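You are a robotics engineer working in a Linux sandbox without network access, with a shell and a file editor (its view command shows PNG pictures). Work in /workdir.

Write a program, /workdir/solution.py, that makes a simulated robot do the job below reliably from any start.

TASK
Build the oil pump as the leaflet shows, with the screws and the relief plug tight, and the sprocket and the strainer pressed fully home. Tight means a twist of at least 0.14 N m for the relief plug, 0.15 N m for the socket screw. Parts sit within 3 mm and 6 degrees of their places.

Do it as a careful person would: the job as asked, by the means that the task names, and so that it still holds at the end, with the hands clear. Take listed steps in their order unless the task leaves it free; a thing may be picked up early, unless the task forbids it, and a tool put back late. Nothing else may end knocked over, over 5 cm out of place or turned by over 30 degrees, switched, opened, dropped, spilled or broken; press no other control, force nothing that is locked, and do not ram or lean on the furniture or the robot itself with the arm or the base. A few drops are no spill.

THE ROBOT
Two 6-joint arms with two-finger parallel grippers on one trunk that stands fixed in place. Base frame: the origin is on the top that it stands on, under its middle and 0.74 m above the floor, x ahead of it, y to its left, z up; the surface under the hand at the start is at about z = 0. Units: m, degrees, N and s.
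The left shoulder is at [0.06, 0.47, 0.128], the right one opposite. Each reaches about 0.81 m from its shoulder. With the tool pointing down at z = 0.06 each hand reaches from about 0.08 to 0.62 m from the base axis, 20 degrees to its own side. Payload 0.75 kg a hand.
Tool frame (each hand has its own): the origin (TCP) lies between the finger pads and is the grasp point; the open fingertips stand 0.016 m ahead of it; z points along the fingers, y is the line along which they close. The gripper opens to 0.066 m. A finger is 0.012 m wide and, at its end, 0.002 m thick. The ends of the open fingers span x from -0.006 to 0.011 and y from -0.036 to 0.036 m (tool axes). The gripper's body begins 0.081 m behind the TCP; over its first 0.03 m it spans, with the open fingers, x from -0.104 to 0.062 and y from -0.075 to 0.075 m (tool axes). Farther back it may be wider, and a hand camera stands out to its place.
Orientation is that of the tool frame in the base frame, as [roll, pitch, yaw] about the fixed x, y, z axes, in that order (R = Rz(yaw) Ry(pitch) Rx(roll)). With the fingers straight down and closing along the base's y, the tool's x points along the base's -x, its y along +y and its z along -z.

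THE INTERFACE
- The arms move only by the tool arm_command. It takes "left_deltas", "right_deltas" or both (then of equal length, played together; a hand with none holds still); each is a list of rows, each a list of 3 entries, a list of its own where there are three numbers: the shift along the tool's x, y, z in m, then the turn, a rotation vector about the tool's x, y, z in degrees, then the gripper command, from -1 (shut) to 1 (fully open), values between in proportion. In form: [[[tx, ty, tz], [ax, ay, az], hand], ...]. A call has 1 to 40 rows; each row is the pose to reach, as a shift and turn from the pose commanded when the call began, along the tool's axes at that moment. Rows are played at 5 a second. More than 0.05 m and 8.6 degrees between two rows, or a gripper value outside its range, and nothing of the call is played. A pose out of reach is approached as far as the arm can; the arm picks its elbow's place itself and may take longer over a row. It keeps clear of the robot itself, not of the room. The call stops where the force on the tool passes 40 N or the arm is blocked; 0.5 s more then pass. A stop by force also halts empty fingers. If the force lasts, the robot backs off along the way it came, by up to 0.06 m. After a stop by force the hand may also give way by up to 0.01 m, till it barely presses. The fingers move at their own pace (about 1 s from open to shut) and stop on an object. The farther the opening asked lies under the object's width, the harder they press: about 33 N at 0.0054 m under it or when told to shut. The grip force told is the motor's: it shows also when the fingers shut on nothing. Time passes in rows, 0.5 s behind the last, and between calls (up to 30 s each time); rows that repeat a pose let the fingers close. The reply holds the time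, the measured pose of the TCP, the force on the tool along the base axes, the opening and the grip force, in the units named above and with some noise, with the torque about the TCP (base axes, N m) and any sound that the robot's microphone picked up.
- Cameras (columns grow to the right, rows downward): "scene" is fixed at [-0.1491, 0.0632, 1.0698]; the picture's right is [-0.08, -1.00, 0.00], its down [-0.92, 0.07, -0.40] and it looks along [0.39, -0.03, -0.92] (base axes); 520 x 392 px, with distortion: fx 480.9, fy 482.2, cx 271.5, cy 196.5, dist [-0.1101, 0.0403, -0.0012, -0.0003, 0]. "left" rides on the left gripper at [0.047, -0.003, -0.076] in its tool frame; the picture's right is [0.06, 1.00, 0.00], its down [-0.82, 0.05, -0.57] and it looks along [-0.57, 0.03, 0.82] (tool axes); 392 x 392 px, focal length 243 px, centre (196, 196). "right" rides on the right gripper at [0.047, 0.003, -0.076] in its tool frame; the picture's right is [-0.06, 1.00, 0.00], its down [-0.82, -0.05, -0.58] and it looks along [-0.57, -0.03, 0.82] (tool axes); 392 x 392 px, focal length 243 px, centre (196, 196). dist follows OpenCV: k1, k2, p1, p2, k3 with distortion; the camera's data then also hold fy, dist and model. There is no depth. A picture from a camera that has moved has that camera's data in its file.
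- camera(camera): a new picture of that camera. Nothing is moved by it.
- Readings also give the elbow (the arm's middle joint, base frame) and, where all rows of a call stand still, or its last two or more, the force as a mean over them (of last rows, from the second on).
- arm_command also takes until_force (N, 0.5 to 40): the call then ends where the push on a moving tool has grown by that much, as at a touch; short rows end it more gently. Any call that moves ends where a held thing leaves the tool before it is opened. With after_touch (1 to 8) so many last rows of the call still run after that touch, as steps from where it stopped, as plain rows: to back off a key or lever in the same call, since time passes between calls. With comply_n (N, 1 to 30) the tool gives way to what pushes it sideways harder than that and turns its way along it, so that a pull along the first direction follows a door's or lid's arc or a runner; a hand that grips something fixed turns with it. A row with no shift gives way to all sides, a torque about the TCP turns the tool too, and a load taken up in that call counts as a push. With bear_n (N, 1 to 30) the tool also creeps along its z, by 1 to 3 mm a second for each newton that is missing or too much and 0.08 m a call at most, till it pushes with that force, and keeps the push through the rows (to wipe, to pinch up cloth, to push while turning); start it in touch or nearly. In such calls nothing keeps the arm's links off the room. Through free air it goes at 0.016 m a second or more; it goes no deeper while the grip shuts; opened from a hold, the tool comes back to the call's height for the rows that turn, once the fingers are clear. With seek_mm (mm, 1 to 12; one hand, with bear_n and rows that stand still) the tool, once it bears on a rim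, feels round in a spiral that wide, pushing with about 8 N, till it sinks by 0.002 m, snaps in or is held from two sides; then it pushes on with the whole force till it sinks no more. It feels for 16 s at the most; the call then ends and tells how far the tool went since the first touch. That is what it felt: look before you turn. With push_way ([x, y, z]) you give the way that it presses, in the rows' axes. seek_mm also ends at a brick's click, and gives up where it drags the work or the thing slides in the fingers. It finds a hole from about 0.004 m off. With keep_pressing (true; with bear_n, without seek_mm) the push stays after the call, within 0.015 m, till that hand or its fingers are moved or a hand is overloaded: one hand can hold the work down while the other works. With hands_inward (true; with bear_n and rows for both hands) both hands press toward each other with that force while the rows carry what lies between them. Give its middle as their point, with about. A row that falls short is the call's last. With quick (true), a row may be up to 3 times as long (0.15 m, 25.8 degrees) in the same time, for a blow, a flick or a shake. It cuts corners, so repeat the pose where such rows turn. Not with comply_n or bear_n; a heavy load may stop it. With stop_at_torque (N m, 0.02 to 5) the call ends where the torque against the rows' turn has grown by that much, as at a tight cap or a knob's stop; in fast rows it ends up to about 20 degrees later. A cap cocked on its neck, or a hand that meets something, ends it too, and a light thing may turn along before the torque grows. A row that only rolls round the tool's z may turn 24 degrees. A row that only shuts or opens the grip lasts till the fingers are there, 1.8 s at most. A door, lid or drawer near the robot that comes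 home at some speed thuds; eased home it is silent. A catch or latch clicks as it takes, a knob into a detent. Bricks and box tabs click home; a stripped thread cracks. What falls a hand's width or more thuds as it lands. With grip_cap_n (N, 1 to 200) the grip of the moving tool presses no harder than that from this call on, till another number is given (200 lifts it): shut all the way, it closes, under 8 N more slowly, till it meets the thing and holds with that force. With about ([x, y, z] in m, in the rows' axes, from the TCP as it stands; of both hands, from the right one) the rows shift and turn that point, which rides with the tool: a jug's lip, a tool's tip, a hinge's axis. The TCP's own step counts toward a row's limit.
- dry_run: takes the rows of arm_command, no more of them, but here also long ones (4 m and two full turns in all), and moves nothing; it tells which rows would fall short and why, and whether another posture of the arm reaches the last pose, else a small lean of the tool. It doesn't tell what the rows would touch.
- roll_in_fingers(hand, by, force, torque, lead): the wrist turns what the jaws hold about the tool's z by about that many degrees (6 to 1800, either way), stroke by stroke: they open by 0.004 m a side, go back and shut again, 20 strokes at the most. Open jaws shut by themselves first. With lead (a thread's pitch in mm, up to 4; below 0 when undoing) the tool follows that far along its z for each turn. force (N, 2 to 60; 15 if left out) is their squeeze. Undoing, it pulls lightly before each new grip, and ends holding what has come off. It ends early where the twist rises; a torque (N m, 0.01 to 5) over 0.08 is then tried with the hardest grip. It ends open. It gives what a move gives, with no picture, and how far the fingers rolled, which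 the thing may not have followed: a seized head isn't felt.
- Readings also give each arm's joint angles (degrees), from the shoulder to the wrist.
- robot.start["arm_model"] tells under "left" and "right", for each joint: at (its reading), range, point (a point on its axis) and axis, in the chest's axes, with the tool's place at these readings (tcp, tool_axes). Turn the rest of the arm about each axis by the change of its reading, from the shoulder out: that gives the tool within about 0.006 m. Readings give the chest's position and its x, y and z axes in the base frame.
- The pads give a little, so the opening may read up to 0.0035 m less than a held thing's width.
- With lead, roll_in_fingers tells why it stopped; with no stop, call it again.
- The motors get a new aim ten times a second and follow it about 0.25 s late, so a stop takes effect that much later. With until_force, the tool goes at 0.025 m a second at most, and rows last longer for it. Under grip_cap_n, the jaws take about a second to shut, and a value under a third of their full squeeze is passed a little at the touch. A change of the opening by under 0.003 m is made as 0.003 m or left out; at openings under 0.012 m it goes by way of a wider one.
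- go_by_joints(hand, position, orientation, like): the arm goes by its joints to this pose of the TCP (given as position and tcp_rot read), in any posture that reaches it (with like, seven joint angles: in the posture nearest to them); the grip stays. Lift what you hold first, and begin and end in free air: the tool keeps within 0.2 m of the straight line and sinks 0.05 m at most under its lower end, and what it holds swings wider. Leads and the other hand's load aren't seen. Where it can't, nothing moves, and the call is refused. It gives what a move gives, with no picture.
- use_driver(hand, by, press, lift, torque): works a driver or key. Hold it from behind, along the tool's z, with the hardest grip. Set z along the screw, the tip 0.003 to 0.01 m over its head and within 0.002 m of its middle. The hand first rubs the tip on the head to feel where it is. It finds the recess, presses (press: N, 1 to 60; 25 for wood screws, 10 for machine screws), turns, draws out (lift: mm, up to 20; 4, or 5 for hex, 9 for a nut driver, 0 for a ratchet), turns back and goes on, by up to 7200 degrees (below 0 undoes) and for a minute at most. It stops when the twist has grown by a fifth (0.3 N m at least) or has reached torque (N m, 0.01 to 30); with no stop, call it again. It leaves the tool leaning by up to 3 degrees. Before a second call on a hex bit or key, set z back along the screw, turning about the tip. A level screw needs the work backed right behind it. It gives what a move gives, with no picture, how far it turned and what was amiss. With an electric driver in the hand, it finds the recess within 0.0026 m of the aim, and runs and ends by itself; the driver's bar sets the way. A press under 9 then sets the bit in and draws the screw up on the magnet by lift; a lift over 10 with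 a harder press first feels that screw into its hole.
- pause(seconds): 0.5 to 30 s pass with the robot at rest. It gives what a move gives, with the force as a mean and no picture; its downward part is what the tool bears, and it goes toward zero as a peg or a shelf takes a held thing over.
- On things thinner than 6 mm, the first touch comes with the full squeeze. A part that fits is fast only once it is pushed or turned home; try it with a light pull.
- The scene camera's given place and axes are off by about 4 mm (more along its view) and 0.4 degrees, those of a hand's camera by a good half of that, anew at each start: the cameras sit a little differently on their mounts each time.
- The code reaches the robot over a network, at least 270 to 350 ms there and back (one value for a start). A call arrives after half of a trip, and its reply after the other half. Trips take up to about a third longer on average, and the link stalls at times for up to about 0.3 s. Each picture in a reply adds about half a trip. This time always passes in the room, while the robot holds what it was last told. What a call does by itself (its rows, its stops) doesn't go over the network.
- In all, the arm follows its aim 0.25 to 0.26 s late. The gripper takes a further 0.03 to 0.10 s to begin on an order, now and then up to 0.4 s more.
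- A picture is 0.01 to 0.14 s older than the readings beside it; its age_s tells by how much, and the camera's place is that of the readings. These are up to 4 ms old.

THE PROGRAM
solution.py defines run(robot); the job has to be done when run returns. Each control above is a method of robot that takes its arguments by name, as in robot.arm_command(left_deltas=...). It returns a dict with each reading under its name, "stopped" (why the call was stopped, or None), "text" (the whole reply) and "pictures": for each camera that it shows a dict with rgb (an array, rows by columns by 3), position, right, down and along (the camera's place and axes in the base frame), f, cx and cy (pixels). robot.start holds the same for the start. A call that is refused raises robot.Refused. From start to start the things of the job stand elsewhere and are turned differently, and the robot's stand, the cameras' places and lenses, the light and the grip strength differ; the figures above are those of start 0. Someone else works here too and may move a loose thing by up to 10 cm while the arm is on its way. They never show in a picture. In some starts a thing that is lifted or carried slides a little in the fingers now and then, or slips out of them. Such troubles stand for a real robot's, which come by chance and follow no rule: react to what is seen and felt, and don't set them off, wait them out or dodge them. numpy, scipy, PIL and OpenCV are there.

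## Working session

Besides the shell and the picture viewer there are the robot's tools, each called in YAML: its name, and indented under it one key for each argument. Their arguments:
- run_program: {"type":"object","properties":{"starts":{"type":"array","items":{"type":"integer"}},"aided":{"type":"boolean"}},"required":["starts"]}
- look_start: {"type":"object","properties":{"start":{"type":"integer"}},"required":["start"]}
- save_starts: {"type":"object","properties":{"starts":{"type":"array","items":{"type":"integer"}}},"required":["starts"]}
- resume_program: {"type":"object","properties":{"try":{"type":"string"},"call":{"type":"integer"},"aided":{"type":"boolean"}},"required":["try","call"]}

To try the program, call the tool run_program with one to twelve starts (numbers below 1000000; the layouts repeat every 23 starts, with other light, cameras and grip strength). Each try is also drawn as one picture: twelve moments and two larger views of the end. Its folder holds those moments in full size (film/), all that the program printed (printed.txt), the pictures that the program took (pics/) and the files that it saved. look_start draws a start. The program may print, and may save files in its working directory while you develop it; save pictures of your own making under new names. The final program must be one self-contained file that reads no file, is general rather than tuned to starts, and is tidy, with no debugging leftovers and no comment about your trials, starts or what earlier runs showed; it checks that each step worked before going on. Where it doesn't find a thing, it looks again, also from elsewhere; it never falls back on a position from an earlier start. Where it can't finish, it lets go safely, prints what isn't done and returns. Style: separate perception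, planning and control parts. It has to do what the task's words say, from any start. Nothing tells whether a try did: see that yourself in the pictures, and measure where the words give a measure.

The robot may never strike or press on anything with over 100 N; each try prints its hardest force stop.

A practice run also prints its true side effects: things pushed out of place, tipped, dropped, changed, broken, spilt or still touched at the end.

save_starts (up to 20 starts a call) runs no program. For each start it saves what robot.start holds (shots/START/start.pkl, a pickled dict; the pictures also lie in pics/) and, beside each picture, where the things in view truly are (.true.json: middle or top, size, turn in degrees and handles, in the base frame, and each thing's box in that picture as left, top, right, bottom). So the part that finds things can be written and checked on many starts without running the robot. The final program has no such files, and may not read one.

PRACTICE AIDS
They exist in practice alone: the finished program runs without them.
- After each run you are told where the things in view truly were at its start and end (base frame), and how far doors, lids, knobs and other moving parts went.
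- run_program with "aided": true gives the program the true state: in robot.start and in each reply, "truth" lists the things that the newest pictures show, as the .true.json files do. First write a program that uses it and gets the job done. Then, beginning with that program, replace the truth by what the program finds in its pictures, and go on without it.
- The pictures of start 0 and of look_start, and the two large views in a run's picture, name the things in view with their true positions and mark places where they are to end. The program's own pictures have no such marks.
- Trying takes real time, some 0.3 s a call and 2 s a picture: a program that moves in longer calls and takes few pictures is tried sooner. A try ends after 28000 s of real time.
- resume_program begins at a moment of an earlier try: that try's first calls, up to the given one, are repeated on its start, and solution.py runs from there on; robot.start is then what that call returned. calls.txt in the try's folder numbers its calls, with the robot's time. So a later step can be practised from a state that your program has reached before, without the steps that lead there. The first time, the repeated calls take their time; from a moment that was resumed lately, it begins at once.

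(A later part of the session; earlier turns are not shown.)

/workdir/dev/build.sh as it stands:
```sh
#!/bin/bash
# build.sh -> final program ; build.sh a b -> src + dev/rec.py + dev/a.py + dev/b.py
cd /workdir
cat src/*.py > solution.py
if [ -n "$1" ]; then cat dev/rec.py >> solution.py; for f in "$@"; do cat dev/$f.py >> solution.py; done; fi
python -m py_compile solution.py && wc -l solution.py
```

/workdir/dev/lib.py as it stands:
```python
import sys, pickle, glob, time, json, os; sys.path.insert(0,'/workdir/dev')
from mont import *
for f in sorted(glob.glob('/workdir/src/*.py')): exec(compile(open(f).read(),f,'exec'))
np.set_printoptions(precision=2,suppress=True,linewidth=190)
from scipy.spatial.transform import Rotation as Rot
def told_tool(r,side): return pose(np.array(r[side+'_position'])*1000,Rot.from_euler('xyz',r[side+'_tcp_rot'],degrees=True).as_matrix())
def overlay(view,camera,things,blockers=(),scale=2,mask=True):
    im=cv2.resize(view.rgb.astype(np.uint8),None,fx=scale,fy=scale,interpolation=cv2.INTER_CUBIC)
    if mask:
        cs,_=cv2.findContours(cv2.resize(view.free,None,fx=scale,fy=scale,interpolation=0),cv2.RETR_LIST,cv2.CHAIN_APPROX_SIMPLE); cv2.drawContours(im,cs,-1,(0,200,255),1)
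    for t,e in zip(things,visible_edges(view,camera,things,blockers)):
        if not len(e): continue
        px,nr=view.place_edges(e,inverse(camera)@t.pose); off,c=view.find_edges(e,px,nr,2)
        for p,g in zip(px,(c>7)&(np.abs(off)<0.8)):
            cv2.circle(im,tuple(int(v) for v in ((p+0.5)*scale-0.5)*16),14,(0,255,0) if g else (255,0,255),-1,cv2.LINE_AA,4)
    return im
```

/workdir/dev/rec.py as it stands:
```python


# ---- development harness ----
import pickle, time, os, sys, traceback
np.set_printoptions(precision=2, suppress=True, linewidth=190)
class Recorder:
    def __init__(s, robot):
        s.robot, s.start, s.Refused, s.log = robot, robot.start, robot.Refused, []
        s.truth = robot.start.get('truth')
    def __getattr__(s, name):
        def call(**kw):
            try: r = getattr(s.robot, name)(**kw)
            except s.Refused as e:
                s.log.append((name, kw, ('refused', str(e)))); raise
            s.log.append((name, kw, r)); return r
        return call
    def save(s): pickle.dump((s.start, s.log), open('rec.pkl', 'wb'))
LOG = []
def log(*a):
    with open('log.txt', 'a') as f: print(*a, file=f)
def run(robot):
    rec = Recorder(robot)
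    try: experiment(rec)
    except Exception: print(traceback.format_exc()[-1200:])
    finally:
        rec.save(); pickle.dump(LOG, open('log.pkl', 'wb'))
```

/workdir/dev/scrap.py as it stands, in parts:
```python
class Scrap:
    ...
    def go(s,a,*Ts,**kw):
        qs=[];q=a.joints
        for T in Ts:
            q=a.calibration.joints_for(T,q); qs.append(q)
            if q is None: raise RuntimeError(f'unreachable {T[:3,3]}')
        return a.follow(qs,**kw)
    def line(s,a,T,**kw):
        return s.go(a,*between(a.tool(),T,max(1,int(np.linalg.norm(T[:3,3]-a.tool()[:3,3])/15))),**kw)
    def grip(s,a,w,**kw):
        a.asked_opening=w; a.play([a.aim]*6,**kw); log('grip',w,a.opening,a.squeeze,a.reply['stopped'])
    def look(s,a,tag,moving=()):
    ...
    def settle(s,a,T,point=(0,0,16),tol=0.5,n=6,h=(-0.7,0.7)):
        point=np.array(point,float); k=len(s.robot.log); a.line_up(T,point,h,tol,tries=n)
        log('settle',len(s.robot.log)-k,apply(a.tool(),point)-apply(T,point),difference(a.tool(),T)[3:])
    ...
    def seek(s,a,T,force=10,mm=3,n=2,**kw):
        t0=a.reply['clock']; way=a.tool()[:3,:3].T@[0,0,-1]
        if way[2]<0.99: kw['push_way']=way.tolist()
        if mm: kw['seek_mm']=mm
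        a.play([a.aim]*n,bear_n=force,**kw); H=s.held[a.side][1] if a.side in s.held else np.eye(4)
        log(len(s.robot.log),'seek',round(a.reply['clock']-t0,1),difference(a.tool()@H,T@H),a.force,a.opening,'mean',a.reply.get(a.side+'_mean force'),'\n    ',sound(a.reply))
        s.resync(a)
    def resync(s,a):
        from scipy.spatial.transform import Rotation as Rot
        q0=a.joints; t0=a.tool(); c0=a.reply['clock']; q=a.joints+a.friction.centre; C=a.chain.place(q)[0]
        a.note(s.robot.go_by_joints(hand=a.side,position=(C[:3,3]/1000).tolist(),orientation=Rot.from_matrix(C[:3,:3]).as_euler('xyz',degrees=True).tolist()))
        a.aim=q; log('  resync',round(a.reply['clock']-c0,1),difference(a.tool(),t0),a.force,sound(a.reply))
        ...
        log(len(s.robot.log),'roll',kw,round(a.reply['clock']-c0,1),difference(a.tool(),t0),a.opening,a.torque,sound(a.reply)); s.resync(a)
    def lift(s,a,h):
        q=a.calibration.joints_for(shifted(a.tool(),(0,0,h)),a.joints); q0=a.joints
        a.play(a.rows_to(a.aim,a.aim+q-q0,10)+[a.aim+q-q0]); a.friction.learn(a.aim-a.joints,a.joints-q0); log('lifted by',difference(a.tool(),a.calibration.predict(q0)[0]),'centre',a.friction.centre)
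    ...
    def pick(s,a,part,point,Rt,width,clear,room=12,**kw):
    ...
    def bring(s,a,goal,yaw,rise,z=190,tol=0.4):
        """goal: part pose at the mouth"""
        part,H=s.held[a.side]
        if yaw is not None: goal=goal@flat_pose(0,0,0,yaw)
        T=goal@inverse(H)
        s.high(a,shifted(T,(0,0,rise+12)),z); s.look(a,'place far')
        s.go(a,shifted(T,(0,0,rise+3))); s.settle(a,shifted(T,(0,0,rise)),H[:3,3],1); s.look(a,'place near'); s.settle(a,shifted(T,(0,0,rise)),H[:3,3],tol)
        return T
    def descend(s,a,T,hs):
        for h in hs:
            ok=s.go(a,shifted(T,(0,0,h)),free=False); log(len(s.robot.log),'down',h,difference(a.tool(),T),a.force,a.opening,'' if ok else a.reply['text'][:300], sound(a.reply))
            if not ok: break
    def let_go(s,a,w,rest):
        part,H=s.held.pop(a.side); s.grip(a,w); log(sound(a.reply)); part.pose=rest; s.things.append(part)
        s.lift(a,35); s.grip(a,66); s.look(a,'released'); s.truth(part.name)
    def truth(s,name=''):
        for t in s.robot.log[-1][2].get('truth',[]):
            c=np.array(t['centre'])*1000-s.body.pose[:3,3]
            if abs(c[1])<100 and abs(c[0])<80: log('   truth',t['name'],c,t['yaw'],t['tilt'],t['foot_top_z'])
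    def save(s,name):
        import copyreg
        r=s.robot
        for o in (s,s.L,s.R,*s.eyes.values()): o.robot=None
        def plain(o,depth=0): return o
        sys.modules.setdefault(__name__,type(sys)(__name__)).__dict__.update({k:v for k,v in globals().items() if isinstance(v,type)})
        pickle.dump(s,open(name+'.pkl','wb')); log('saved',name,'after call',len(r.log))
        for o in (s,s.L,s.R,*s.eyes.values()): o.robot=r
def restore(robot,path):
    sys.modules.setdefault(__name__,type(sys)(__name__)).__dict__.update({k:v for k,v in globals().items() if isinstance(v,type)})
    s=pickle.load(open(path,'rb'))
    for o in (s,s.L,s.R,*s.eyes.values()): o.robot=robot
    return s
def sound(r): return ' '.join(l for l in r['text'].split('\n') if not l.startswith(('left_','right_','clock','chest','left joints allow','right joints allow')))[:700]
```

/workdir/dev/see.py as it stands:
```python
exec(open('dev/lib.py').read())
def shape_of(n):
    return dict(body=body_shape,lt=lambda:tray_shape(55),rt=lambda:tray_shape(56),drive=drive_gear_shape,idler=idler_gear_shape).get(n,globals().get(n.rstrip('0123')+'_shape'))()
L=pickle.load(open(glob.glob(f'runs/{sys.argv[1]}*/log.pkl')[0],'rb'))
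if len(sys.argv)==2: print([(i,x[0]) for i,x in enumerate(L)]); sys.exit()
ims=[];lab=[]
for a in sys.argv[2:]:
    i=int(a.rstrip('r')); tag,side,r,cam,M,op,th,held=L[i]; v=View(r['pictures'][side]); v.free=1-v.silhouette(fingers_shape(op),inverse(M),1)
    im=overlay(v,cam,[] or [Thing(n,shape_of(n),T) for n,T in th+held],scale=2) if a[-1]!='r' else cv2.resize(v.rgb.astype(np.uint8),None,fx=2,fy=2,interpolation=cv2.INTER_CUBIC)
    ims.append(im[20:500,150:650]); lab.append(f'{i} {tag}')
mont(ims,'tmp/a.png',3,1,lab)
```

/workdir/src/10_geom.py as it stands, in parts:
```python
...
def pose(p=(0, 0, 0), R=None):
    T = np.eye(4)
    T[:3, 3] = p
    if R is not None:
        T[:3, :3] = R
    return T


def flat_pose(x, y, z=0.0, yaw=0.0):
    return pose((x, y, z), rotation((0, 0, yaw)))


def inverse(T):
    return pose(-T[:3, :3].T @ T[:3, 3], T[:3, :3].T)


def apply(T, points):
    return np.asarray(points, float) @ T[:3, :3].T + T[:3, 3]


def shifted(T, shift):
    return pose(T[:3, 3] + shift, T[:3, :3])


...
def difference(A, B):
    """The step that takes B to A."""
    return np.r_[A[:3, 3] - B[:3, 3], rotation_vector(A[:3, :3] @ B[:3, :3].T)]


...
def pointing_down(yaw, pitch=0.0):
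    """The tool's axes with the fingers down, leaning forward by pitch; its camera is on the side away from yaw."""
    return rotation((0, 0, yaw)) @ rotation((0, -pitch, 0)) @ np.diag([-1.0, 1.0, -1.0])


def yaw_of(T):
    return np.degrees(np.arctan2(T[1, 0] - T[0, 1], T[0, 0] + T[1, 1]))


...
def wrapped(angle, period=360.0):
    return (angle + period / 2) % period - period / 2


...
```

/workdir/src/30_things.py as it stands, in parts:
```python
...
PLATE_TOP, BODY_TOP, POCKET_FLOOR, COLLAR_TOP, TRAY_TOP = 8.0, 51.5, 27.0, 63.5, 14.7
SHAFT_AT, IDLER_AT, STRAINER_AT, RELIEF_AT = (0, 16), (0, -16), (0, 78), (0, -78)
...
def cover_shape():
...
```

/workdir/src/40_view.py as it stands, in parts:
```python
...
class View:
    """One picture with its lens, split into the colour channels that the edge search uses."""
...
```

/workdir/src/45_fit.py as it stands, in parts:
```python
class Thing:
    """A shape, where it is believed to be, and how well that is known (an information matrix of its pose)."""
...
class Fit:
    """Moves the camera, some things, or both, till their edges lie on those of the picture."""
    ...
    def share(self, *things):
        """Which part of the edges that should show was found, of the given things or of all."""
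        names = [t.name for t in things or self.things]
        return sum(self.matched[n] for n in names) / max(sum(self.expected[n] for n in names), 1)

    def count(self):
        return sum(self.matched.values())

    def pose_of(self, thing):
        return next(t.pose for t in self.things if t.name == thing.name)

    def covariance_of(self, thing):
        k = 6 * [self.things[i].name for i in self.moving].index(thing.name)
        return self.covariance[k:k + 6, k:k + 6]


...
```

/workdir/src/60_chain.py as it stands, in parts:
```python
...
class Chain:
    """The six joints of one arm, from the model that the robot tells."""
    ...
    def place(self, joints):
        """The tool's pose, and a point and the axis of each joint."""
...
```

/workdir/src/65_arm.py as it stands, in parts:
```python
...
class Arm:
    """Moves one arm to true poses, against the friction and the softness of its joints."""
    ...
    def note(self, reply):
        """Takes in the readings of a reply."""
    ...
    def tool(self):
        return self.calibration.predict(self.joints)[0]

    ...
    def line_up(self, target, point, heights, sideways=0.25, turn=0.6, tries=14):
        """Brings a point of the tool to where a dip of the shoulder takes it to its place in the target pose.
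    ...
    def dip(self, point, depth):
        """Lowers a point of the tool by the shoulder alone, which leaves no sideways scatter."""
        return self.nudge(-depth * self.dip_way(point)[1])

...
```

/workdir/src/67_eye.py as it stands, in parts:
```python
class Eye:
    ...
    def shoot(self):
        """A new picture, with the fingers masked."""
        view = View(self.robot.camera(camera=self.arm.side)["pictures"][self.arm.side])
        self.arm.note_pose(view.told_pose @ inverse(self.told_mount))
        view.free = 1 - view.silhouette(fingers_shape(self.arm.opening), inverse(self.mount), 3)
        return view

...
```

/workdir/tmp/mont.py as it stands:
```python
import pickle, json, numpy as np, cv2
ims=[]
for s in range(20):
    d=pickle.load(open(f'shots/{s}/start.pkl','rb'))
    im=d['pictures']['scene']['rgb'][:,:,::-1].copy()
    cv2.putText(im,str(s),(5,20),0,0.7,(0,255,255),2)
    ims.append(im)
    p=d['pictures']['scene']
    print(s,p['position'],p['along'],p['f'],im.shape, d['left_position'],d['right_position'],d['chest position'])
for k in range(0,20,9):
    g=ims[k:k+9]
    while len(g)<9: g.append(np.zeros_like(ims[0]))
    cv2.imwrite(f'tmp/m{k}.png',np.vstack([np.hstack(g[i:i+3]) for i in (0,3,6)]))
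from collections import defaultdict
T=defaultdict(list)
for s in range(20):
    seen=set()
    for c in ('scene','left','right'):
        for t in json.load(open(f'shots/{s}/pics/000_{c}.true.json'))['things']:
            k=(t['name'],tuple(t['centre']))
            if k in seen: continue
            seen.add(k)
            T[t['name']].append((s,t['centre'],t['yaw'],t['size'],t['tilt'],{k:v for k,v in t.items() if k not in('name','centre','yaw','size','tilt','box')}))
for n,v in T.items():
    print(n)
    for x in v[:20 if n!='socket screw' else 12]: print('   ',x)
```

View /workdir/tmp/a.png

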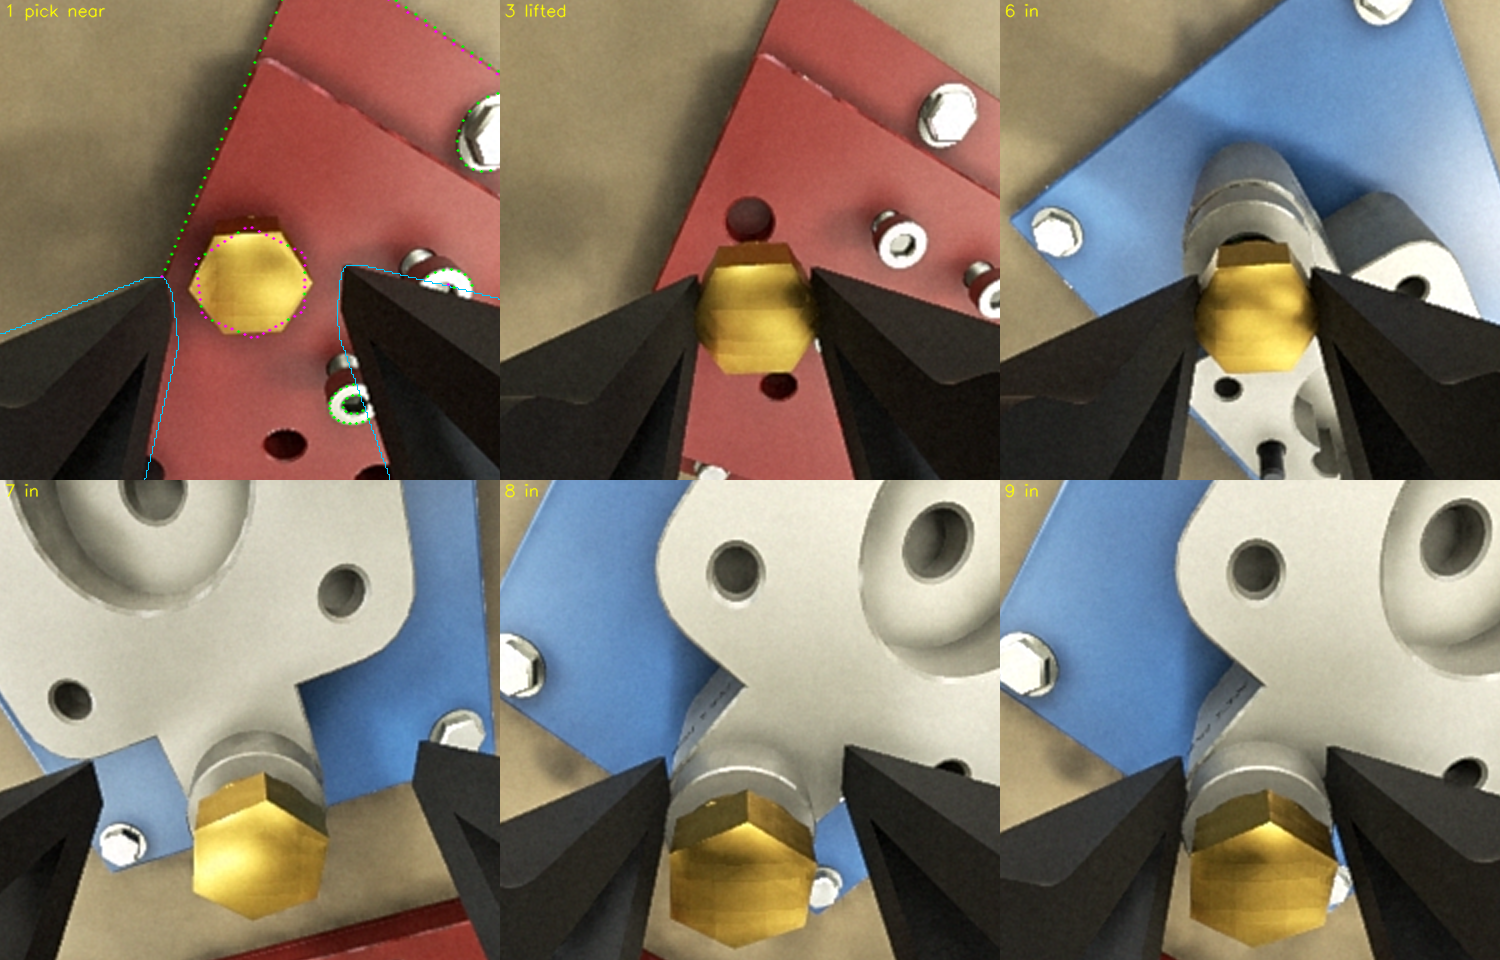

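```bash
cd /workdir
python - <<'E'
s=open('dev/scrap.py').read()
b=s.index("    def lift(")
s=s[:b]+'''    def twist(s,a,angle,step=12,**kw):
        n=int(np.ceil(abs(angle)/step)); g=2*a.asked_opening/66-1; t0=a.tool(); q0=a.joints
        rows=[[[0,0,0],[0,0,angle*min(k+1,n)/n],g] for k in range(n+2)]
        a.note(s.robot.arm_command(**{a.side+'_deltas':rows},**kw)); a.aim=a.aim+np.r_[np.zeros(5),angle*s.sense(a)]
        log(len(s.robot.log),'twist',angle,'got',round((a.joints-q0)[5],2),'lead',round((a.aim-a.joints)[5],2),'moved',difference(a.tool(),t0)[:3],'tq',a.torque@a.read[:3,2],a.force,a.opening,sound(a.reply))
        if a.reply['stopped'] or 'bear_n' in kw: s.resync(a)
        return not a.reply['stopped']
    def sense(s,a): return np.sign(a.chain.place(a.joints)[2][5]@a.read[:3,2])
'''+s[b:]
open('dev/scrap.py','w').write(s)
E
cat > dev/exp17.py <<'E'
def experiment(robot):
    s=restore(robot,'/workdir/runs/019_start10/d.pkl'); L=s.L; R=s.R; B=s.body.pose
    log('sense',s.sense(R),R.joints,R.chain.limits[5])
    part,H=s.held['right']; T=B@flat_pose(*RELIEF_AT,COLLAR_TOP,-60)@inverse(H)
    s.line(R,shifted(T,(0,0,4))); R.line_up(T,H[:3,3],(1,2.5),0.3); log(difference(R.tool(),T)); R.dip(H[:3,3],6); log('dipped',difference(R.tool(),T),R.force)
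    s.look(R,'in'); s.truth(); s.seek(R,T,6,3); s.look(R,'in'); s.truth()
    s.twist(R,120,bear_n=4); s.look(R,'in'); s.truth()
    s.grip(R,36); s.held.pop('right'); s.look(R,'in'); s.truth()
    for k in range(8):
        yaw=[t for t in robot.log[-1][2]['truth'] if t['name']=='relief plug'][0]; z=yaw['foot_top_z'][0]*1000; yaw=yaw['yaw']
        q=R.joints.copy(); s.twist(R,(-160-q[5]*s.sense(R)),24)
        y0=yaw_of(R.tool()@pose(R=pointing_down(0))); y0+=wrapped(yaw+30-y0,60)
        G=pose(apply(B,(*RELIEF_AT,z+12+16)),pointing_down(y0)); s.go(R,G); s.settle(R,G,tol=0.7)
        s.grip(R,0,grip_cap_n=12)
        ok=s.twist(R,300,10,stop_at_torque=0.1); s.look(R,'in'); s.truth()
        if not ok: break
        s.grip(R,36)
    s.save('e')
E
dev/build.sh scrap exp17
```

```text
1074 solution.py
```

resume_program:
  try: "runs/019_start10"
  call: 234
  aided: true

```text
start 10: the program ran to its end; ended at 580 s after 80 calls; force stops 0; side effects: none; picture: runs/020_start10/film.png
truly, at the start (base frame, m): idler pin middle [0.3, 0.295, 0.023], turned -90.0 degrees; drive gear middle [0.3, 0.349, 0.05], turned -90.0 degrees; idler gear middle [0.25, 0.49, 0.012], turned -119.0 degrees; relief piston middle [0.275, -0.104, 0.015], turned -90.0 degrees; relief spring middle [0.275, -0.14, 0.015], turned -90.0 degrees; pump cover middle [0.359, 0.479, 0.014], turned -105.0 degrees; shaft seal middle [0.049, -0.214, 0.005], turned -100.0 degrees; relief plug middle [0.225, -0.178, 0.019], turned -90.0 degrees; chain sprocket middle [0.368, -0.254, 0.009], turned -99.0 degrees; oil strainer middle [0.21, 0.35, 0.044], turned -90.0 degrees; socket screw middle [0.207, -0.14, 0.018], turned -90.0 degrees; socket screw middle [0.207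, -0.104, 0.018], turned -90.0 degrees; socket screw middle [0.241, -0.14, 0.018], turned -90.0 degrees; socket screw middle [0.241, -0.104, 0.018], turned -90.0 degrees; hex key middle [0.307, -0.178, 0.07], turned -90.0 degrees; leaflet middle [0.526, 0.022, 0.133], turned -91.0 degrees
truly, at the end (base frame, m): idler pin middle [0.3, 0.295, 0.023], turned -90.0 degrees; drive gear middle [0.3, 0.349, 0.05], turned -90.0 degrees; idler gear middle [0.25, 0.49, 0.012], turned -119.0 degrees; pump cover middle [0.359, 0.479, 0.014], turned -105.0 degrees; shaft seal middle [0.049, -0.214, 0.005], turned -100.0 degrees; dowel middle [0.286, 0.078, 0.053], turned -90.0 degrees; dowel middle [0.224, 0.111, 0.053], turned -91.0 degrees; relief plug middle [0.255, 0.017, 0.068], turned -45.0 degrees; chain sprocket middle [0.368, -0.254, 0.009], turned -99.0 degrees; oil strainer middle [0.212, 0.355, 0.045], turned -90.0 degrees; socket screw middle [0.207, -0.14, 0.018], turned -90.0 degrees; socket screw middle [0.207, -0.104, 0.018], turned -90.0 degrees; socket screw middle [0.241, -0.14, 0.018], turned -90.0 degrees; socket screw middle [0.241, -0.104, 0.018], turned -90.0 degrees; hex key middle [0.308, -0.18, 0.07], turned -91.0 degrees; leaflet middle [0.526, 0.022, 0.133], turned -91.0 degrees
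```

```bash
cd /workdir && cut -c1-330 runs/020_start10/log.txt | grep -v -e 'truth dowel' -e 'truth relief [ps][ip]' -e '^lift ' -e '^ *$' | tail -70; python dev/see.py 020
```

```text
   truth relief plug [  0. -78.  72.] -60.0 0 [0.062, 0.082]
11 twist 120 got 119.36 lead 0.41 moved [ 0.76 -2.   -0.5 ] tq -0.0915851812141858 [-3.2 -9.6  1.5] 22.9 
  resync 1.0 [0. 0. 0. 0. 0. 0.] [ 0.1 -0.6 -0.2] 
13 look in (0.8, 267, array([ 0.19,  1.31,  0.77,  0.35, -0.01,  0.1 ]))
   truth relief plug [  0. -78.  72.] -179.0 0 [0.062, 0.082]
grip 36 35.9 0.0 None
15 look in (0.71, 282, array([-0.05, -0.03,  0.  ,  0.01, -0.01,  0.01]))
   truth relief plug [  0. -78.  72.] -179.0 0 [0.062, 0.082]
16 twist -287.7692760545581 got -287.79 lead -0.14 moved [2.71 1.9  0.56] tq 0.011545758276273918 [1.7 6.6 1.4] 35.9 
settle 4 [0.11 0.34 0.23] [ 0.07  0.01 -0.04]
grip 0 26.9 9.8 None
23 twist 300 got 299.71 lead 0.37 moved [-0.04  1.04 -0.45] tq -0.06544366929242351 [4.  9.7 3.1] 26.9 
24 look in (0.79, 311, array([ 0.17,  0.18,  0.  , -0.  , -0.02, -0.04]))
   truth relief plug [  0. -78.  71.] -117.0 0 [0.061, 0.081]
grip 36 35.7 0.2 None
26 twist -318.03393877092986 got -317.96 lead -0.24 moved [ 1.66 -0.12  1.48] tq 0.0002039189239873489 [ 1.8  4.  -0.4] 35.7 
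settle 1 [-0.01  0.31 -0.13] [ 0.22 -0.01 -0.24]
grip 0 26.9 9.7 None
30 twist 300 got 299.26 lead 0.61 moved [ 0.64  1.1  -0.28] tq -0.06449446519569663 [ 4.6 10.   3.9] 26.9 
31 look in (0.75, 285, array([-0.08, -0.11, -0.03, -0.04, -0.01, -0.02]))
   truth relief plug [  0. -78.  69.] -57.0 0 [0.059, 0.08]
grip 36 35.7 0.0 None
33 twist -315.87872730516847 got -315.59 lead -0.27 moved [ 0.91 -0.29 -0.71] tq -0.004650315537763204 [3.4 8.4 1.2] 35.7 
settle 3 [ 0.36 -0.49 -0.49] [ 0.08  0.14 -0.07]
grip 0 26.9 10.6 None
39 twist 300 got 299.6 lead 0.46 moved [0.46 2.09 0.35] tq -0.07820220853307823 [2.5 3.5 0. ] 26.9 
40 look in (0.76, 286, array([-0.08,  0.04,  0.2 , -0.03,  0.  , -0.  ]))
   truth relief plug [  0. -78.  68.] 5.0 0 [0.058, 0.078]
grip 36 35.7 0.0 None
42 twist -315.9751403192233 got -315.99 lead -0.08 moved [ 0.23 -1.53 -1.5 ] tq -0.007301239698653984 [-0.7 -2.7 -2.5] 35.7 
settle 2 [0.37 0.09 0.15] [ 0.01 -0.09 -0.35]
grip 0 26.9 9.7 None
47 twist 300 got 78.13 lead 221.81 moved [-4.33  3.97  0.65] tq 0.1140451518469056 [3.8 7.8 3. ] 23.5 stopped in row 9 (right hand): the torque grew by the amount asked; the commanded pose is now the measured one
  resync 1.0 [ 0.01 -0.09  0.1  -0.01  0.    0.3 ] [2.2 4.3 1.3] 
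49 look in (0.83, 299, array([ 0.75, -0.02, -0.64,  0.16,  0.22, -0.06]))
   truth relief plug [  0. -78.  68.] -42.0 0 [0.058, 0.078]
grip 36 36.3 0.2 None
51 twist -92.29197220323458 got -91.8 lead -0.42 moved [1.16 1.81 0.08] tq 0.05456609436464963 [-0.8 -4.7 -1.7] 36.5 
settle 0 [-0.1   0.49  0.16] [-0.03 -0.1   0.01]
grip 0 23.3 9.6 None
54 twist 300 got 30.7 lead 269.45 moved [-0.75  0.56 -0.01] tq 0.14481575037912592 [-1.9 -2.4  0. ] 23.5 stopped in row 4 (right hand): the torque grew by the amount asked; the commanded pose is now the measured one
  resync 1.0 [ 0.01  0.12  0.02 -0.01 -0.08  0.02] [ 2.1  3.7 -1.1] 
56 look in (0.59, 169, array([-0.07, -0.05,  0.35,  0.15,  0.09, -0.04]))
   truth relief plug [  0. -78.  68.] -43.0 0 [0.058, 0.078]
grip 36 36.3 0.0 None
58 twist -31.77051129884677 got -31.5 lead -0.17 moved [-0.69  1.18 -0.6 ] tq -0.01579961530175354 [3.5 8.  0.3] 36.3 
settle 1 [ 0.05 -0.24  0.64] [-0.05 -0.27 -0.06]
grip 0 26.9 10.0 None
62 twist 300 got 35.9 lead 264.01 moved [-1.61 -0.3  -0.35] tq 0.24351623511367307 [1.6 4.6 3.7] 23.5 stopped in row 6 (right hand): the torque grew by the amount asked; the commanded pose is now the measured one
  resync 1.0 [-0.   0.  -0.  -0.   0.   0.1] [ 0.4  1.6 -0.3] 
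64 look in (0.68, 227, array([ 0.06, -0.01,  0.28,  0.09, -0.1 ,  0.  ]))
   truth relief plug [  0. -78.  68.] -50.0 0 [0.058, 0.078]
grip 36 35.5 0.1 None
66 twist -38.10841164504873 got -37.85 lead -0.13 moved [-1.36  1.06  0.09] tq -0.0022071449737224545 [-3.2 -6.3 -1.4] 35.5 
settle 1 [-0.18 -0.26  0.26] [0.17 0.34 0.14]
grip 0 26.9 9.8 None
70 twist 300 got 6.9 lead 293.23 moved [-0.25 -0.08  0.13] tq 0.17031218529385747 [-3.2 -3.6  0.7] 26.700000000000003 stopped in row 3 (right hand): the torque grew by the amount asked; the commanded pose is now the measured one
  resync 1.1 [-0.01  0.1  -0.    0.01 -0.    0.1 ] [-0.7  1.  -0.3] 
72 look in (0.69, 188, array([-0.07,  0.01,  0.02,  0.02, -0.01,  0.  ]))
   truth relief plug [  0. -78.  68.] -49.0 0 [0.058, 0.078]
grip 36 36.5 0.0 None
74 twist -15.472469609939424 got -15.14 lead -0.23 moved [-1.26  1.06  0.12] tq 0.007615511644510985 [ 2.7  5.7 -0.2] 36.5 
settle 0 [ 0.08 -0.55 -0.4 ] [-0.01 -0.04 -0.15]
grip 0 26.9 10.0 None
77 twist 300 got 5.29 lead 294.73 moved [0.51 0.15 0.29] tq 0.13752904518927372 [2.3 4.4 1.4] 26.5 stopped in row 3 (right hand): the torque grew by the amount asked; the commanded pose is now the measured one
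  resync 1.0 [-0.    0.    0.   -0.   -0.01  0.  ] [ 1.5  1.  -0.7] 
79 look in (0.71, 191, array([ 0.07, -0.01, -0.  ,  0.02, -0.02, -0.03]))
   truth relief plug [  0. -78.  68.] -45.0 0 [0.058, 0.078]
grip 36 36.3 0.1 None
saved e after call 80
[(0, 'in'), (1, 'in'), (2, 'in'), (3, 'in'), (4, 'in'), (5, 'in'), (6, 'in'), (7, 'in'), (8, 'in'), (9, 'in'), (10, 'in'), (11, 'in')]
```

```bash
cd /workdir
cat > dev/exp18.py <<'E'
def experiment(robot):
    s=restore(robot,'/workdir/runs/020_start10/e.pkl'); L=s.L; R=s.R; B=s.body.pose
    y0=yaw_of(R.tool()@pose(R=pointing_down(0))); y0+=wrapped(-45-y0,60)
    G=pose(apply(B,(*RELIEF_AT,58+11+16)),pointing_down(y0)); s.go(R,G); s.settle(R,G,tol=0.5)
    s.grip(R,0,grip_cap_n=200); s.grip(R,0); s.resync(R)
    for k in range(24):
        s.twist(R,2 if k<14 else 4,1)
        if k%3==2: s.look(R,'in'); s.truth()
E
dev/build.sh scrap exp18
```

```text
1064 solution.py
```

resume_program:
  try: "runs/020_start10"
  call: 314
  aided: true

```text
start 10: the program ran to its end; ended at 635 s after 37 calls; force stops 0; side effects: op plug is still touched; picture: runs/021_start10/film.png
truly, at the start (base frame, m): idler pin middle [0.3, 0.295, 0.023], turned -90.0 degrees; drive gear middle [0.3, 0.349, 0.05], turned -90.0 degrees; idler gear middle [0.25, 0.49, 0.012], turned -119.0 degrees; relief piston middle [0.275, -0.104, 0.015], turned -90.0 degrees; relief spring middle [0.275, -0.14, 0.015], turned -90.0 degrees; pump cover middle [0.359, 0.479, 0.014], turned -105.0 degrees; shaft seal middle [0.049, -0.214, 0.005], turned -100.0 degrees; relief plug middle [0.225, -0.178, 0.019], turned -90.0 degrees; chain sprocket middle [0.368, -0.254, 0.009], turned -99.0 degrees; oil strainer middle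 [0.21, 0.35, 0.044], turned -90.0 degrees; socket screw middle [0.207, -0.14, 0.018], turned -90.0 degrees; socket screw middle [0.207, -0.104, 0.018], turned -90.0 degrees; socket screw middle [0.241, -0.14, 0.018], turned -90.0 degrees; socket screw middle [0.241, -0.104, 0.018], turned -90.0 degrees; hex key middle [0.307, -0.178, 0.07], turned -90.0 degrees; leaflet middle [0.526, 0.022, 0.133], turned -91.0 degrees
truly, at the end (base frame, m): idler pin middle [0.3, 0.295, 0.023], turned -90.0 degrees; drive gear middle [0.3, 0.349, 0.05], turned -90.0 degrees; idler gear middle [0.25, 0.49, 0.012], turned -119.0 degrees; pump cover middle [0.359, 0.479, 0.014], turned -105.0 degrees; shaft seal middle [0.049, -0.214, 0.005], turned -100.0 degrees; dowel middle [0.286, 0.078, 0.053], turned -90.0 degrees; dowel middle [0.224, 0.111, 0.053], turned -91.0 degrees; relief plug middle [0.255, 0.017, 0.068], turned -60.0 degrees; chain sprocket middle [0.368, -0.254, 0.009], turned -99.0 degrees; oil strainer middle [0.212, 0.355, 0.045], turned -90.0 degrees; socket screw middle [0.207, -0.14, 0.018], turned -90.0 degrees; socket screw middle [0.207, -0.104, 0.018], turned -90.0 degrees; socket screw middle [0.241, -0.14, 0.018], turned -90.0 degrees; socket screw middle [0.241, -0.104, 0.018], turned -90.0 degrees; hex key middle [0.308, -0.18, 0.07], turned -91.0 degrees; leaflet middle [0.526, 0.022, 0.133], turned -91.0 degrees
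```

```bash
cd /workdir && cut -c1-230 runs/021_start10/log.txt | grep -v -e 'truth dowel' -e 'truth relief [ps][ip]' -e '^lift ' -e look -e '^ *$' | tail -70
```

```text
settle 1 [ 0.14  0.18 -0.22] [-0.09  0.07  0.32]
grip 0 22.9 33.5 None
grip 0 22.9 33.0 None
  resync 1.0 [0. 0. 0. 0. 0. 0.] [1.5 5.2 0.4] 
6 twist 2 got 0.71 lead 1.22 moved [ 0.01 -0.02  0.01] tq -0.1996737373372726 [4.  6.  1.2] 22.9 
7 twist 2 got 1.9 lead 1.32 moved [-0.09  0.03 -0.  ] tq -0.20885763548325206 [-3.3 -9.  -1.7] 22.9 
8 twist 2 got 1.9 lead 1.42 moved [ 0.   -0.05  0.  ] tq -0.2323762249421974 [-2.2 -6.7  0.9] 22.9 
   truth relief plug [  0. -78.  68.] -50.0 0 [0.058, 0.078]
10 twist 2 got 1.49 lead 1.83 moved [2.31 0.53 0.14] tq -0.24481734094488947 [-1.9 -4.6  0.1] 22.9 
11 twist 2 got 2.12 lead 1.7 moved [0.03 0.14 0.12] tq -0.26187147086231 [ -4.3 -10.9  -0.3] 22.9 
12 twist 2 got 1.69 lead 2.01 moved [-0.    0.04 -0.01] tq -0.26508780914789276 [3.1 4.2 3.3] 22.9 
   truth relief plug [  0. -78.  68.] -55.0 0 [0.058, 0.078]
14 twist 2 got 2.03 lead 1.88 moved [2.24 0.57 0.1 ] tq -0.31479929084232083 [3.8 8.4 4.9] 22.9 
15 twist 2 got 1.83 lead 2.05 moved [-0.1  -0.04 -0.08] tq -0.3162895743843842 [-2.1 -5.9 -0.2] 22.9 
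16 twist 2 got 1.25 lead 2.8 moved [0.1  0.04 0.09] tq -0.4020828860354114 [-1.8 -6.3  0.3] 22.9 
   truth relief plug [  0. -78.  68.] -60.0 0 [0.058, 0.078]
18 twist 2 got 0.64 lead 4.04 moved [2.33 0.41 0.08] tq -0.5858528851943211 [1.2 1.6 0.7] 22.9 
19 twist 2 got 1.46 lead 4.58 moved [-0.29 -0.04  0.03] tq -0.7891754028012034 [ 0.5 -1.6 -0.6] 23.099999999999998 
20 twist 2 got 0.71 lead 5.86 moved [-0.12  0.06 -0.02] tq -0.8953079700484257 [3.6 6.8 0.8] 23.099999999999998 
   truth relief plug [  0. -78.  68.] -60.0 0 [0.058, 0.078]
22 twist 2 got 3.35 lead 4.37 moved [2.27 0.2  0.24] tq -0.6972708620346706 [ 1.4  1.5 -0.4] 23.7 
23 twist 2 got 2.1 lead 4.27 moved [-0.33  0.21  0.06] tq -0.6760473756877611 [2.5 4.4 0.1] 24.400000000000002 
24 twist 4 got 4.32 lead 3.95 moved [-0.83  0.38 -0.18] tq -0.6735822791242603 [2.8 5.6 0.2] 25.0 
   truth relief plug [  0. -78.  68.] -60.0 0 [0.058, 0.078]
26 twist 4 got 4.37 lead 3.45 moved [1.47 0.42 0.18] tq -0.6252582175254305 [ 3.   6.8 -0.3] 25.6 
27 twist 4 got 4.42 lead 3.03 moved [-1.06  0.67 -0.19] tq -0.5250595452549286 [ 3.5  8.1 -0.1] 26.0 
28 twist 4 got 4.21 lead 2.82 moved [-0.38  0.67  0.27] tq -0.44626416278000874 [2.2 6.8 0.4] 26.200000000000003 
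   truth relief plug [  0. -78.  68.] -60.0 0 [0.058, 0.078]
30 twist 4 got 4.15 lead 2.51 moved [ 1.99  0.19 -0.02] tq -0.4096667822080252 [0.  1.5 0.2] 26.200000000000003 
31 twist 4 got 5.99 lead 0.52 moved [-0.38  1.5   0.3 ] tq -0.12090075956230172 [0.8 6.7 0.2] 25.4 
32 twist 4 got 3.37 lead 1.15 moved [-0.3   0.91 -0.4 ] tq -0.1531594025219937 [ 2.  10.5  0.5] 24.8 
   truth relief plug [  0. -78.  68.] -60.0 0 [0.058, 0.078]
34 twist 4 got 3.38 lead 1.63 moved [ 1.86  0.35 -0.23] tq -0.26562992039491506 [ 0.5  6.4 -3.9] 24.1 
35 twist 4 got 3.86 lead 1.77 moved [-0.22  1.21  0.3 ] tq -0.3072081309971852 [ 3.2 12.6 -1.4] 23.7 
36 twist 4 got 3.76 lead 2.0 moved [0.28 0.55 0.02] tq -0.29148237692073226 [ 4.1 13.  -0.1] 23.3 
   truth relief plug [  0. -78.  68.] -60.0 0 [0.058, 0.078]
```

```bash
cd /workdir
cat > dev/an7.py <<'E'
exec(open('dev/lib.py').read())
st0,_=pickle.load(open('runs/014_start10/rec.pkl','rb'))
class Rb: start=st0
side='right'; a=Arm(Rb,side); M=inverse(a.read)@View(st0['pictures'][side]).told_pose
for run in ('019','020','021'):
    st,rec=pickle.load(open(glob.glob(f'runs/{run}*/rec.pkl')[0],'rb')); last=None
    for name,kw,r in rec:
        if name!='camera': last=r
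        elif last:
            T=told_tool(last,side); V=View(r['pictures'][side]).told_pose@inverse(M); q=np.array(last[side+'_joint angles'])[Chain.JOINTS]
            print(run,q,difference(V,T),difference(T,a.chain.place(q)[0]))
E
python dev/an7.py | cut -c1-170
```

```text
019 [ 59.2   0.8 116.6   3.2  61.4  31.2] [-0.19  0.57 -0.15 -0.03 -0.04 -0.  ] [ 0.54  0.22  0.15  0.07 -0.    0.06]
019 [ 59.5   5.1 119.2   3.3  55.5  31.4] [-0.11  0.24 -0.38  0.01 -0.06 -0.01] [ 0.26 -0.1   0.13 -0.03  0.05  0.  ]
019 [ 59.2   7.  120.5   3.6  52.4  30.8] [ 0.18  0.31  0.03  0.08 -0.01  0.03] [ 0.15  0.1  -0.21 -0.08 -0.01  0.03]
019 [ 59.3   1.6 116.6   3.6  61.3  30.9] [-0.05  0.43  0.39  0.01 -0.03 -0.02] [ 0.08 -0.12 -0.25 -0.05 -0.02  0.15]
019 [67.1 36.9 60.   3.4 83.9  8.6] [-0.71  0.85 -0.08  0.04 -0.04 -0.03] [ 0.04  0.32  0.04  0.04 -0.05  0.12]
019 [67.1 36.8 60.9  3.4 82.4  8.2] [-0.42  0.87 -0.02  0.1  -0.06  0.02] [-0.3  -0.   -0.39 -0.14  0.06  0.  ]
019 [67.1 36.6 61.6  3.4 81.   8.6] [-0.33  0.98 -0.18  0.02  0.   -0.02] [-0.25  0.22 -0.11  0.05 -0.08  0.08]
019 [ 67.   37.8  62.2   3.8  79.5 175.4] [-1.36 -1.43 -0.12  0.09  0.04  0.01] [ 0.18 -0.24  0.03 -0.03  0.02 -0.04]
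019 [ 67.3  38.1  63.4   3.5  78.1 115. ] [-0.37 -1.46 -0.37  0.03  0.06  0.03] [ 0.05  0.33  0.33 -0.01 -0.02  0.01]
019 [ 67.6  37.5  64.5   3.1  77.8 115.6] [ 0.06 -0.96 -0.15  0.03  0.06  0.02] [-0.28  0.15  0.36  0.05 -0.02  0.04]
020 [67.  37.2 61.   3.6 82.3  8.5] [-0.64  0.81 -0.07 -0.03 -0.07  0.05] [ 0.5   0.17  0.35  0.11 -0.01 -0.07]
020 [67.2 37.2 61.1  3.1 82.   8.4] [-0.59  0.92 -0.05  0.04 -0.06  0.03] [ 0.17 -0.29  0.07 -0.07  0.06 -0.01]
020 [ 67.   36.9  61.7   3.3  82.2 127.8] [-0.49 -1.25 -0.41  0.1   0.01  0.01] [ 0.26 -0.1  -0.12 -0.06  0.03 -0.02]
020 [ 67.   36.9  61.7   3.2  82.2 127.8] [-0.41 -1.25 -0.4   0.05  0.05  0.03] [ 0.04  0.04  0.    0.03  0.03 -0.03]
020 [ 67.   35.7  63.6   3.5  80.1 157.5] [-1.19 -1.67 -0.32  0.11  0.08  0.04] [ 0.08  0.09 -0.15 -0.02  0.03 -0.  ]
020 [ 67.   35.6  64.1   3.7  79.6 155.3] [-0.87 -1.41 -0.17  0.11  0.03  0.02] [ 0.73 -0.15  0.48  0.   -0.03 -0.04]
020 [ 66.9  35.8  64.    3.8  79.6 155.4] [-0.83 -1.7  -0.25  0.1   0.08  0.02] [ 0.08  0.48  0.16  0.06 -0.07 -0.02]
020 [ 67.8  35.9  63.8   3.7  78.8 -68. ] [-2.29  0.46 -0.04  0.08 -0.05 -0.04] [ 0.54 -0.23  0.49  0.01  0.02  0.04]
020 [  67.4   35.8   64.5    3.4   79.5 -128.2] [-2.1  -0.52 -0.28  0.14  0.01  0.02] [-0.1   0.31  0.82  0.1  -0.04  0.03]
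020 [  67.5   35.7   64.2    3.    79.6 -121.9] [-2.37 -0.46  0.05  0.13  0.03 -0.03] [-0.31  0.14  0.34  0.02  0.01  0.05]
020 [  67.2   35.8   64.1    3.6   79.9 -144.5] [-2.01 -0.81 -0.01  0.16 -0.02 -0.04] [ 0.29 -0.02  0.02 -0.02  0.04  0.04]
020 [  67.3   36.    63.8    3.4   80.2 -146.5] [-2.25 -0.92 -0.13  0.14 -0.03 -0.01] [ 0.87  0.01  0.03  0.01  0.   -0.  ]
021 [  67.3   36.1   63.8    3.5   79.9 -121.4] [-2.38 -0.55 -0.26  0.16 -0.01 -0.01] [ 0.23 -0.16 -0.19 -0.06 -0.    0.03]
021 [  67.3   36.4   63.3    3.5   80.3 -116. ] [-2.33 -0.6  -0.11  0.16 -0.01 -0.01] [ 0.03 -0.29 -0.04 -0.1   0.04  0.02]
021 [  67.3   36.3   63.5    3.5   80.1 -110.8] [-2.5  -0.38 -0.17  0.18  0.04 -0.03] [ 0.06 -0.01  0.08 -0.11 -0.04  0.03]
021 [  67.4   36.3   63.5    3.4   80.2 -107.8] [-2.55 -0.26 -0.24  0.18 -0.03 -0.06] [ 0.23  0.31  0.   -0.01 -0.04  0.12]
021 [ 67.6  36.3  63.5   3.4  80.  -97.9] [-2.38 -0.09 -0.17  0.13 -0.03 -0.06] [ 0.36 -0.11 -0.1  -0.03  0.07  0.03]
021 [ 67.9  36.4  63.4   3.5  79.8 -84.8] [-2.33  0.25 -0.2   0.1  -0.04 -0.05] [ 0.72 -0.12  0.37  0.02 -0.03 -0.03]
021 [ 67.9  36.4  63.4   3.9  79.1 -71.1] [-2.1   0.44  0.22  0.18 -0.06 -0.06] [ 0.42  0.37  0.05 -0.   -0.04  0.07]
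021 [ 68.1  36.5  63.2   3.7  78.5 -60. ] [-2.09  0.56  0.07  0.12 -0.08  0.02] [ 0.6   0.11  0.22 -0.    0.02 -0.04]
```

```bash
cd /workdir
sed -i '/self.arm.note_pose(view.told_pose/d' src/67_eye.py
python - <<'E'
s=open('dev/scrap.py').read()
b=s.index("    def lift(")
s=s[:b]+'''    def inhand(s,a,spread=(1,.3,1,.5,3,3)):
        e=s.eyes[a.side]; v=e.shoot(); p,H=s.held[a.side]; Z=pose(R=pointing_down(0))
        t=Thing(p.name,p.shape,Z@H,spread); f=Fit(v,Z@e.mount,[t],None,[t]).run((8,6,4,3,2,2)); H2=inverse(Z)@f.pose_of(t)
        log('inhand',difference(H2,H),round(f.share(),2),f.count(),np.sqrt(np.diag(f.covariance_of(t))))
        if f.share()>0.4: s.held[a.side]=(p,H2)
        LOG.append(('inhand',a.side,s.robot.log[-1][2],Z@e.mount,e.mount,a.opening,[],[(p.name,f.pose_of(t))]))
'''+s[b:]
open('dev/scrap.py','w').write(s)
E
cat > dev/exp19.py <<'E'
def experiment(robot):
    s=restore(robot,'/workdir/runs/020_start10/e.pkl'); L=s.L; R=s.R; B=s.body.pose
    s.line(R,shifted(R.tool(),(0,0,80))); s.go(R,pose((200,-300,230),pointing_down(0))); s.grip(R,66)
    s.pick(L,s.P['drive'],(0,0,72),pointing_down(-30),12,20); s.inhand(L)
    T=s.bring(L,B@flat_pose(*SHAFT_AT,BODY_TOP-13,-90),-30,2,z=210)
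    s.descend(L,T,[-3,-8,-11,-13,-15,-18,-22,-26]); s.look(L,'in'); s.truth()
    s.let_go(L,24,B@flat_pose(*SHAFT_AT,POCKET_FLOOR-13,-120))
    c=Thing('cover',cover_shape(),flat_pose(359,479,0,-15),[2,2,.05,.05,.05,2])
    s.pick(L,c,(0,16,13),pointing_down(-15+90-0),27,14); s.inhand(L)
    s.save('f')
    T=s.bring(L,B@flat_pose(0,0,106),None,3,z=200); s.inhand(L)
    H=s.held['left'][1]; T=B@flat_pose(0,0,106)@inverse(H); pt=apply(H,(0,16,0))
    L.line_up(T,pt,(1,2.5),0.3); log(difference(L.tool(),T)); L.dip(pt,7); log('dipped',difference(L.tool(),T),L.force); s.look(L,'in'); s.truth()
    s.save('g')
E
dev/build.sh scrap exp19
```

```text
1075 solution.py
```

resume_program:
  try: "runs/020_start10"
  call: 314
  aided: true

```text
start 10: the program ran to its end; ended at 736 s after 105 calls; force stops 0; side effects: op cover is still touched; picture: runs/022_start10/film.png
truly, at the start (base frame, m): idler pin middle [0.3, 0.295, 0.023], turned -90.0 degrees; drive gear middle [0.3, 0.349, 0.05], turned -90.0 degrees; idler gear middle [0.25, 0.49, 0.012], turned -119.0 degrees; relief piston middle [0.275, -0.104, 0.015], turned -90.0 degrees; relief spring middle [0.275, -0.14, 0.015], turned -90.0 degrees; pump cover middle [0.359, 0.479, 0.014], turned -105.0 degrees; shaft seal middle [0.049, -0.214, 0.005], turned -100.0 degrees; relief plug middle [0.225, -0.178, 0.019], turned -90.0 degrees; chain sprocket middle [0.368, -0.254, 0.009], turned -99.0 degrees; oil strainer middle [0.21, 0.35, 0.044], turned -90.0 degrees; socket screw middle [0.207, -0.14, 0.018], turned -90.0 degrees; socket screw middle [0.207, -0.104, 0.018], turned -90.0 degrees; socket screw middle [0.241, -0.14, 0.018], turned -90.0 degrees; socket screw middle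 [0.241, -0.104, 0.018], turned -90.0 degrees; hex key middle [0.307, -0.178, 0.07], turned -90.0 degrees; leaflet middle [0.526, 0.022, 0.133], turned -91.0 degrees
truly, at the end (base frame, m): idler pin middle [0.3, 0.295, 0.023], turned -90.0 degrees; drive gear middle [0.256, 0.084, 0.053], turned -151.0 degrees; idler gear middle [0.25, 0.49, 0.012], turned -119.0 degrees; pump cover middle [0.254, 0.096, 0.112], turned -91.0 degrees; shaft seal middle [0.049, -0.214, 0.005], turned -100.0 degrees; relief plug middle [0.255, 0.017, 0.068], turned -45.0 degrees; chain sprocket middle [0.368, -0.254, 0.009], turned -99.0 degrees; oil strainer middle [0.212, 0.355, 0.045], turned -90.0 degrees; socket screw middle [0.207, -0.14, 0.018], turned -90.0 degrees; socket screw middle [0.207, -0.104, 0.018], turned -90.0 degrees; socket screw middle [0.241, -0.14, 0.018], turned -90.0 degrees; socket screw middle [0.241, -0.104, 0.018], turned -90.0 degrees; hex key middle [0.308, -0.18, 0.07], turned -91.0 degrees; leaflet middle [0.526, 0.022, 0.133], turned -91.0 degrees
```

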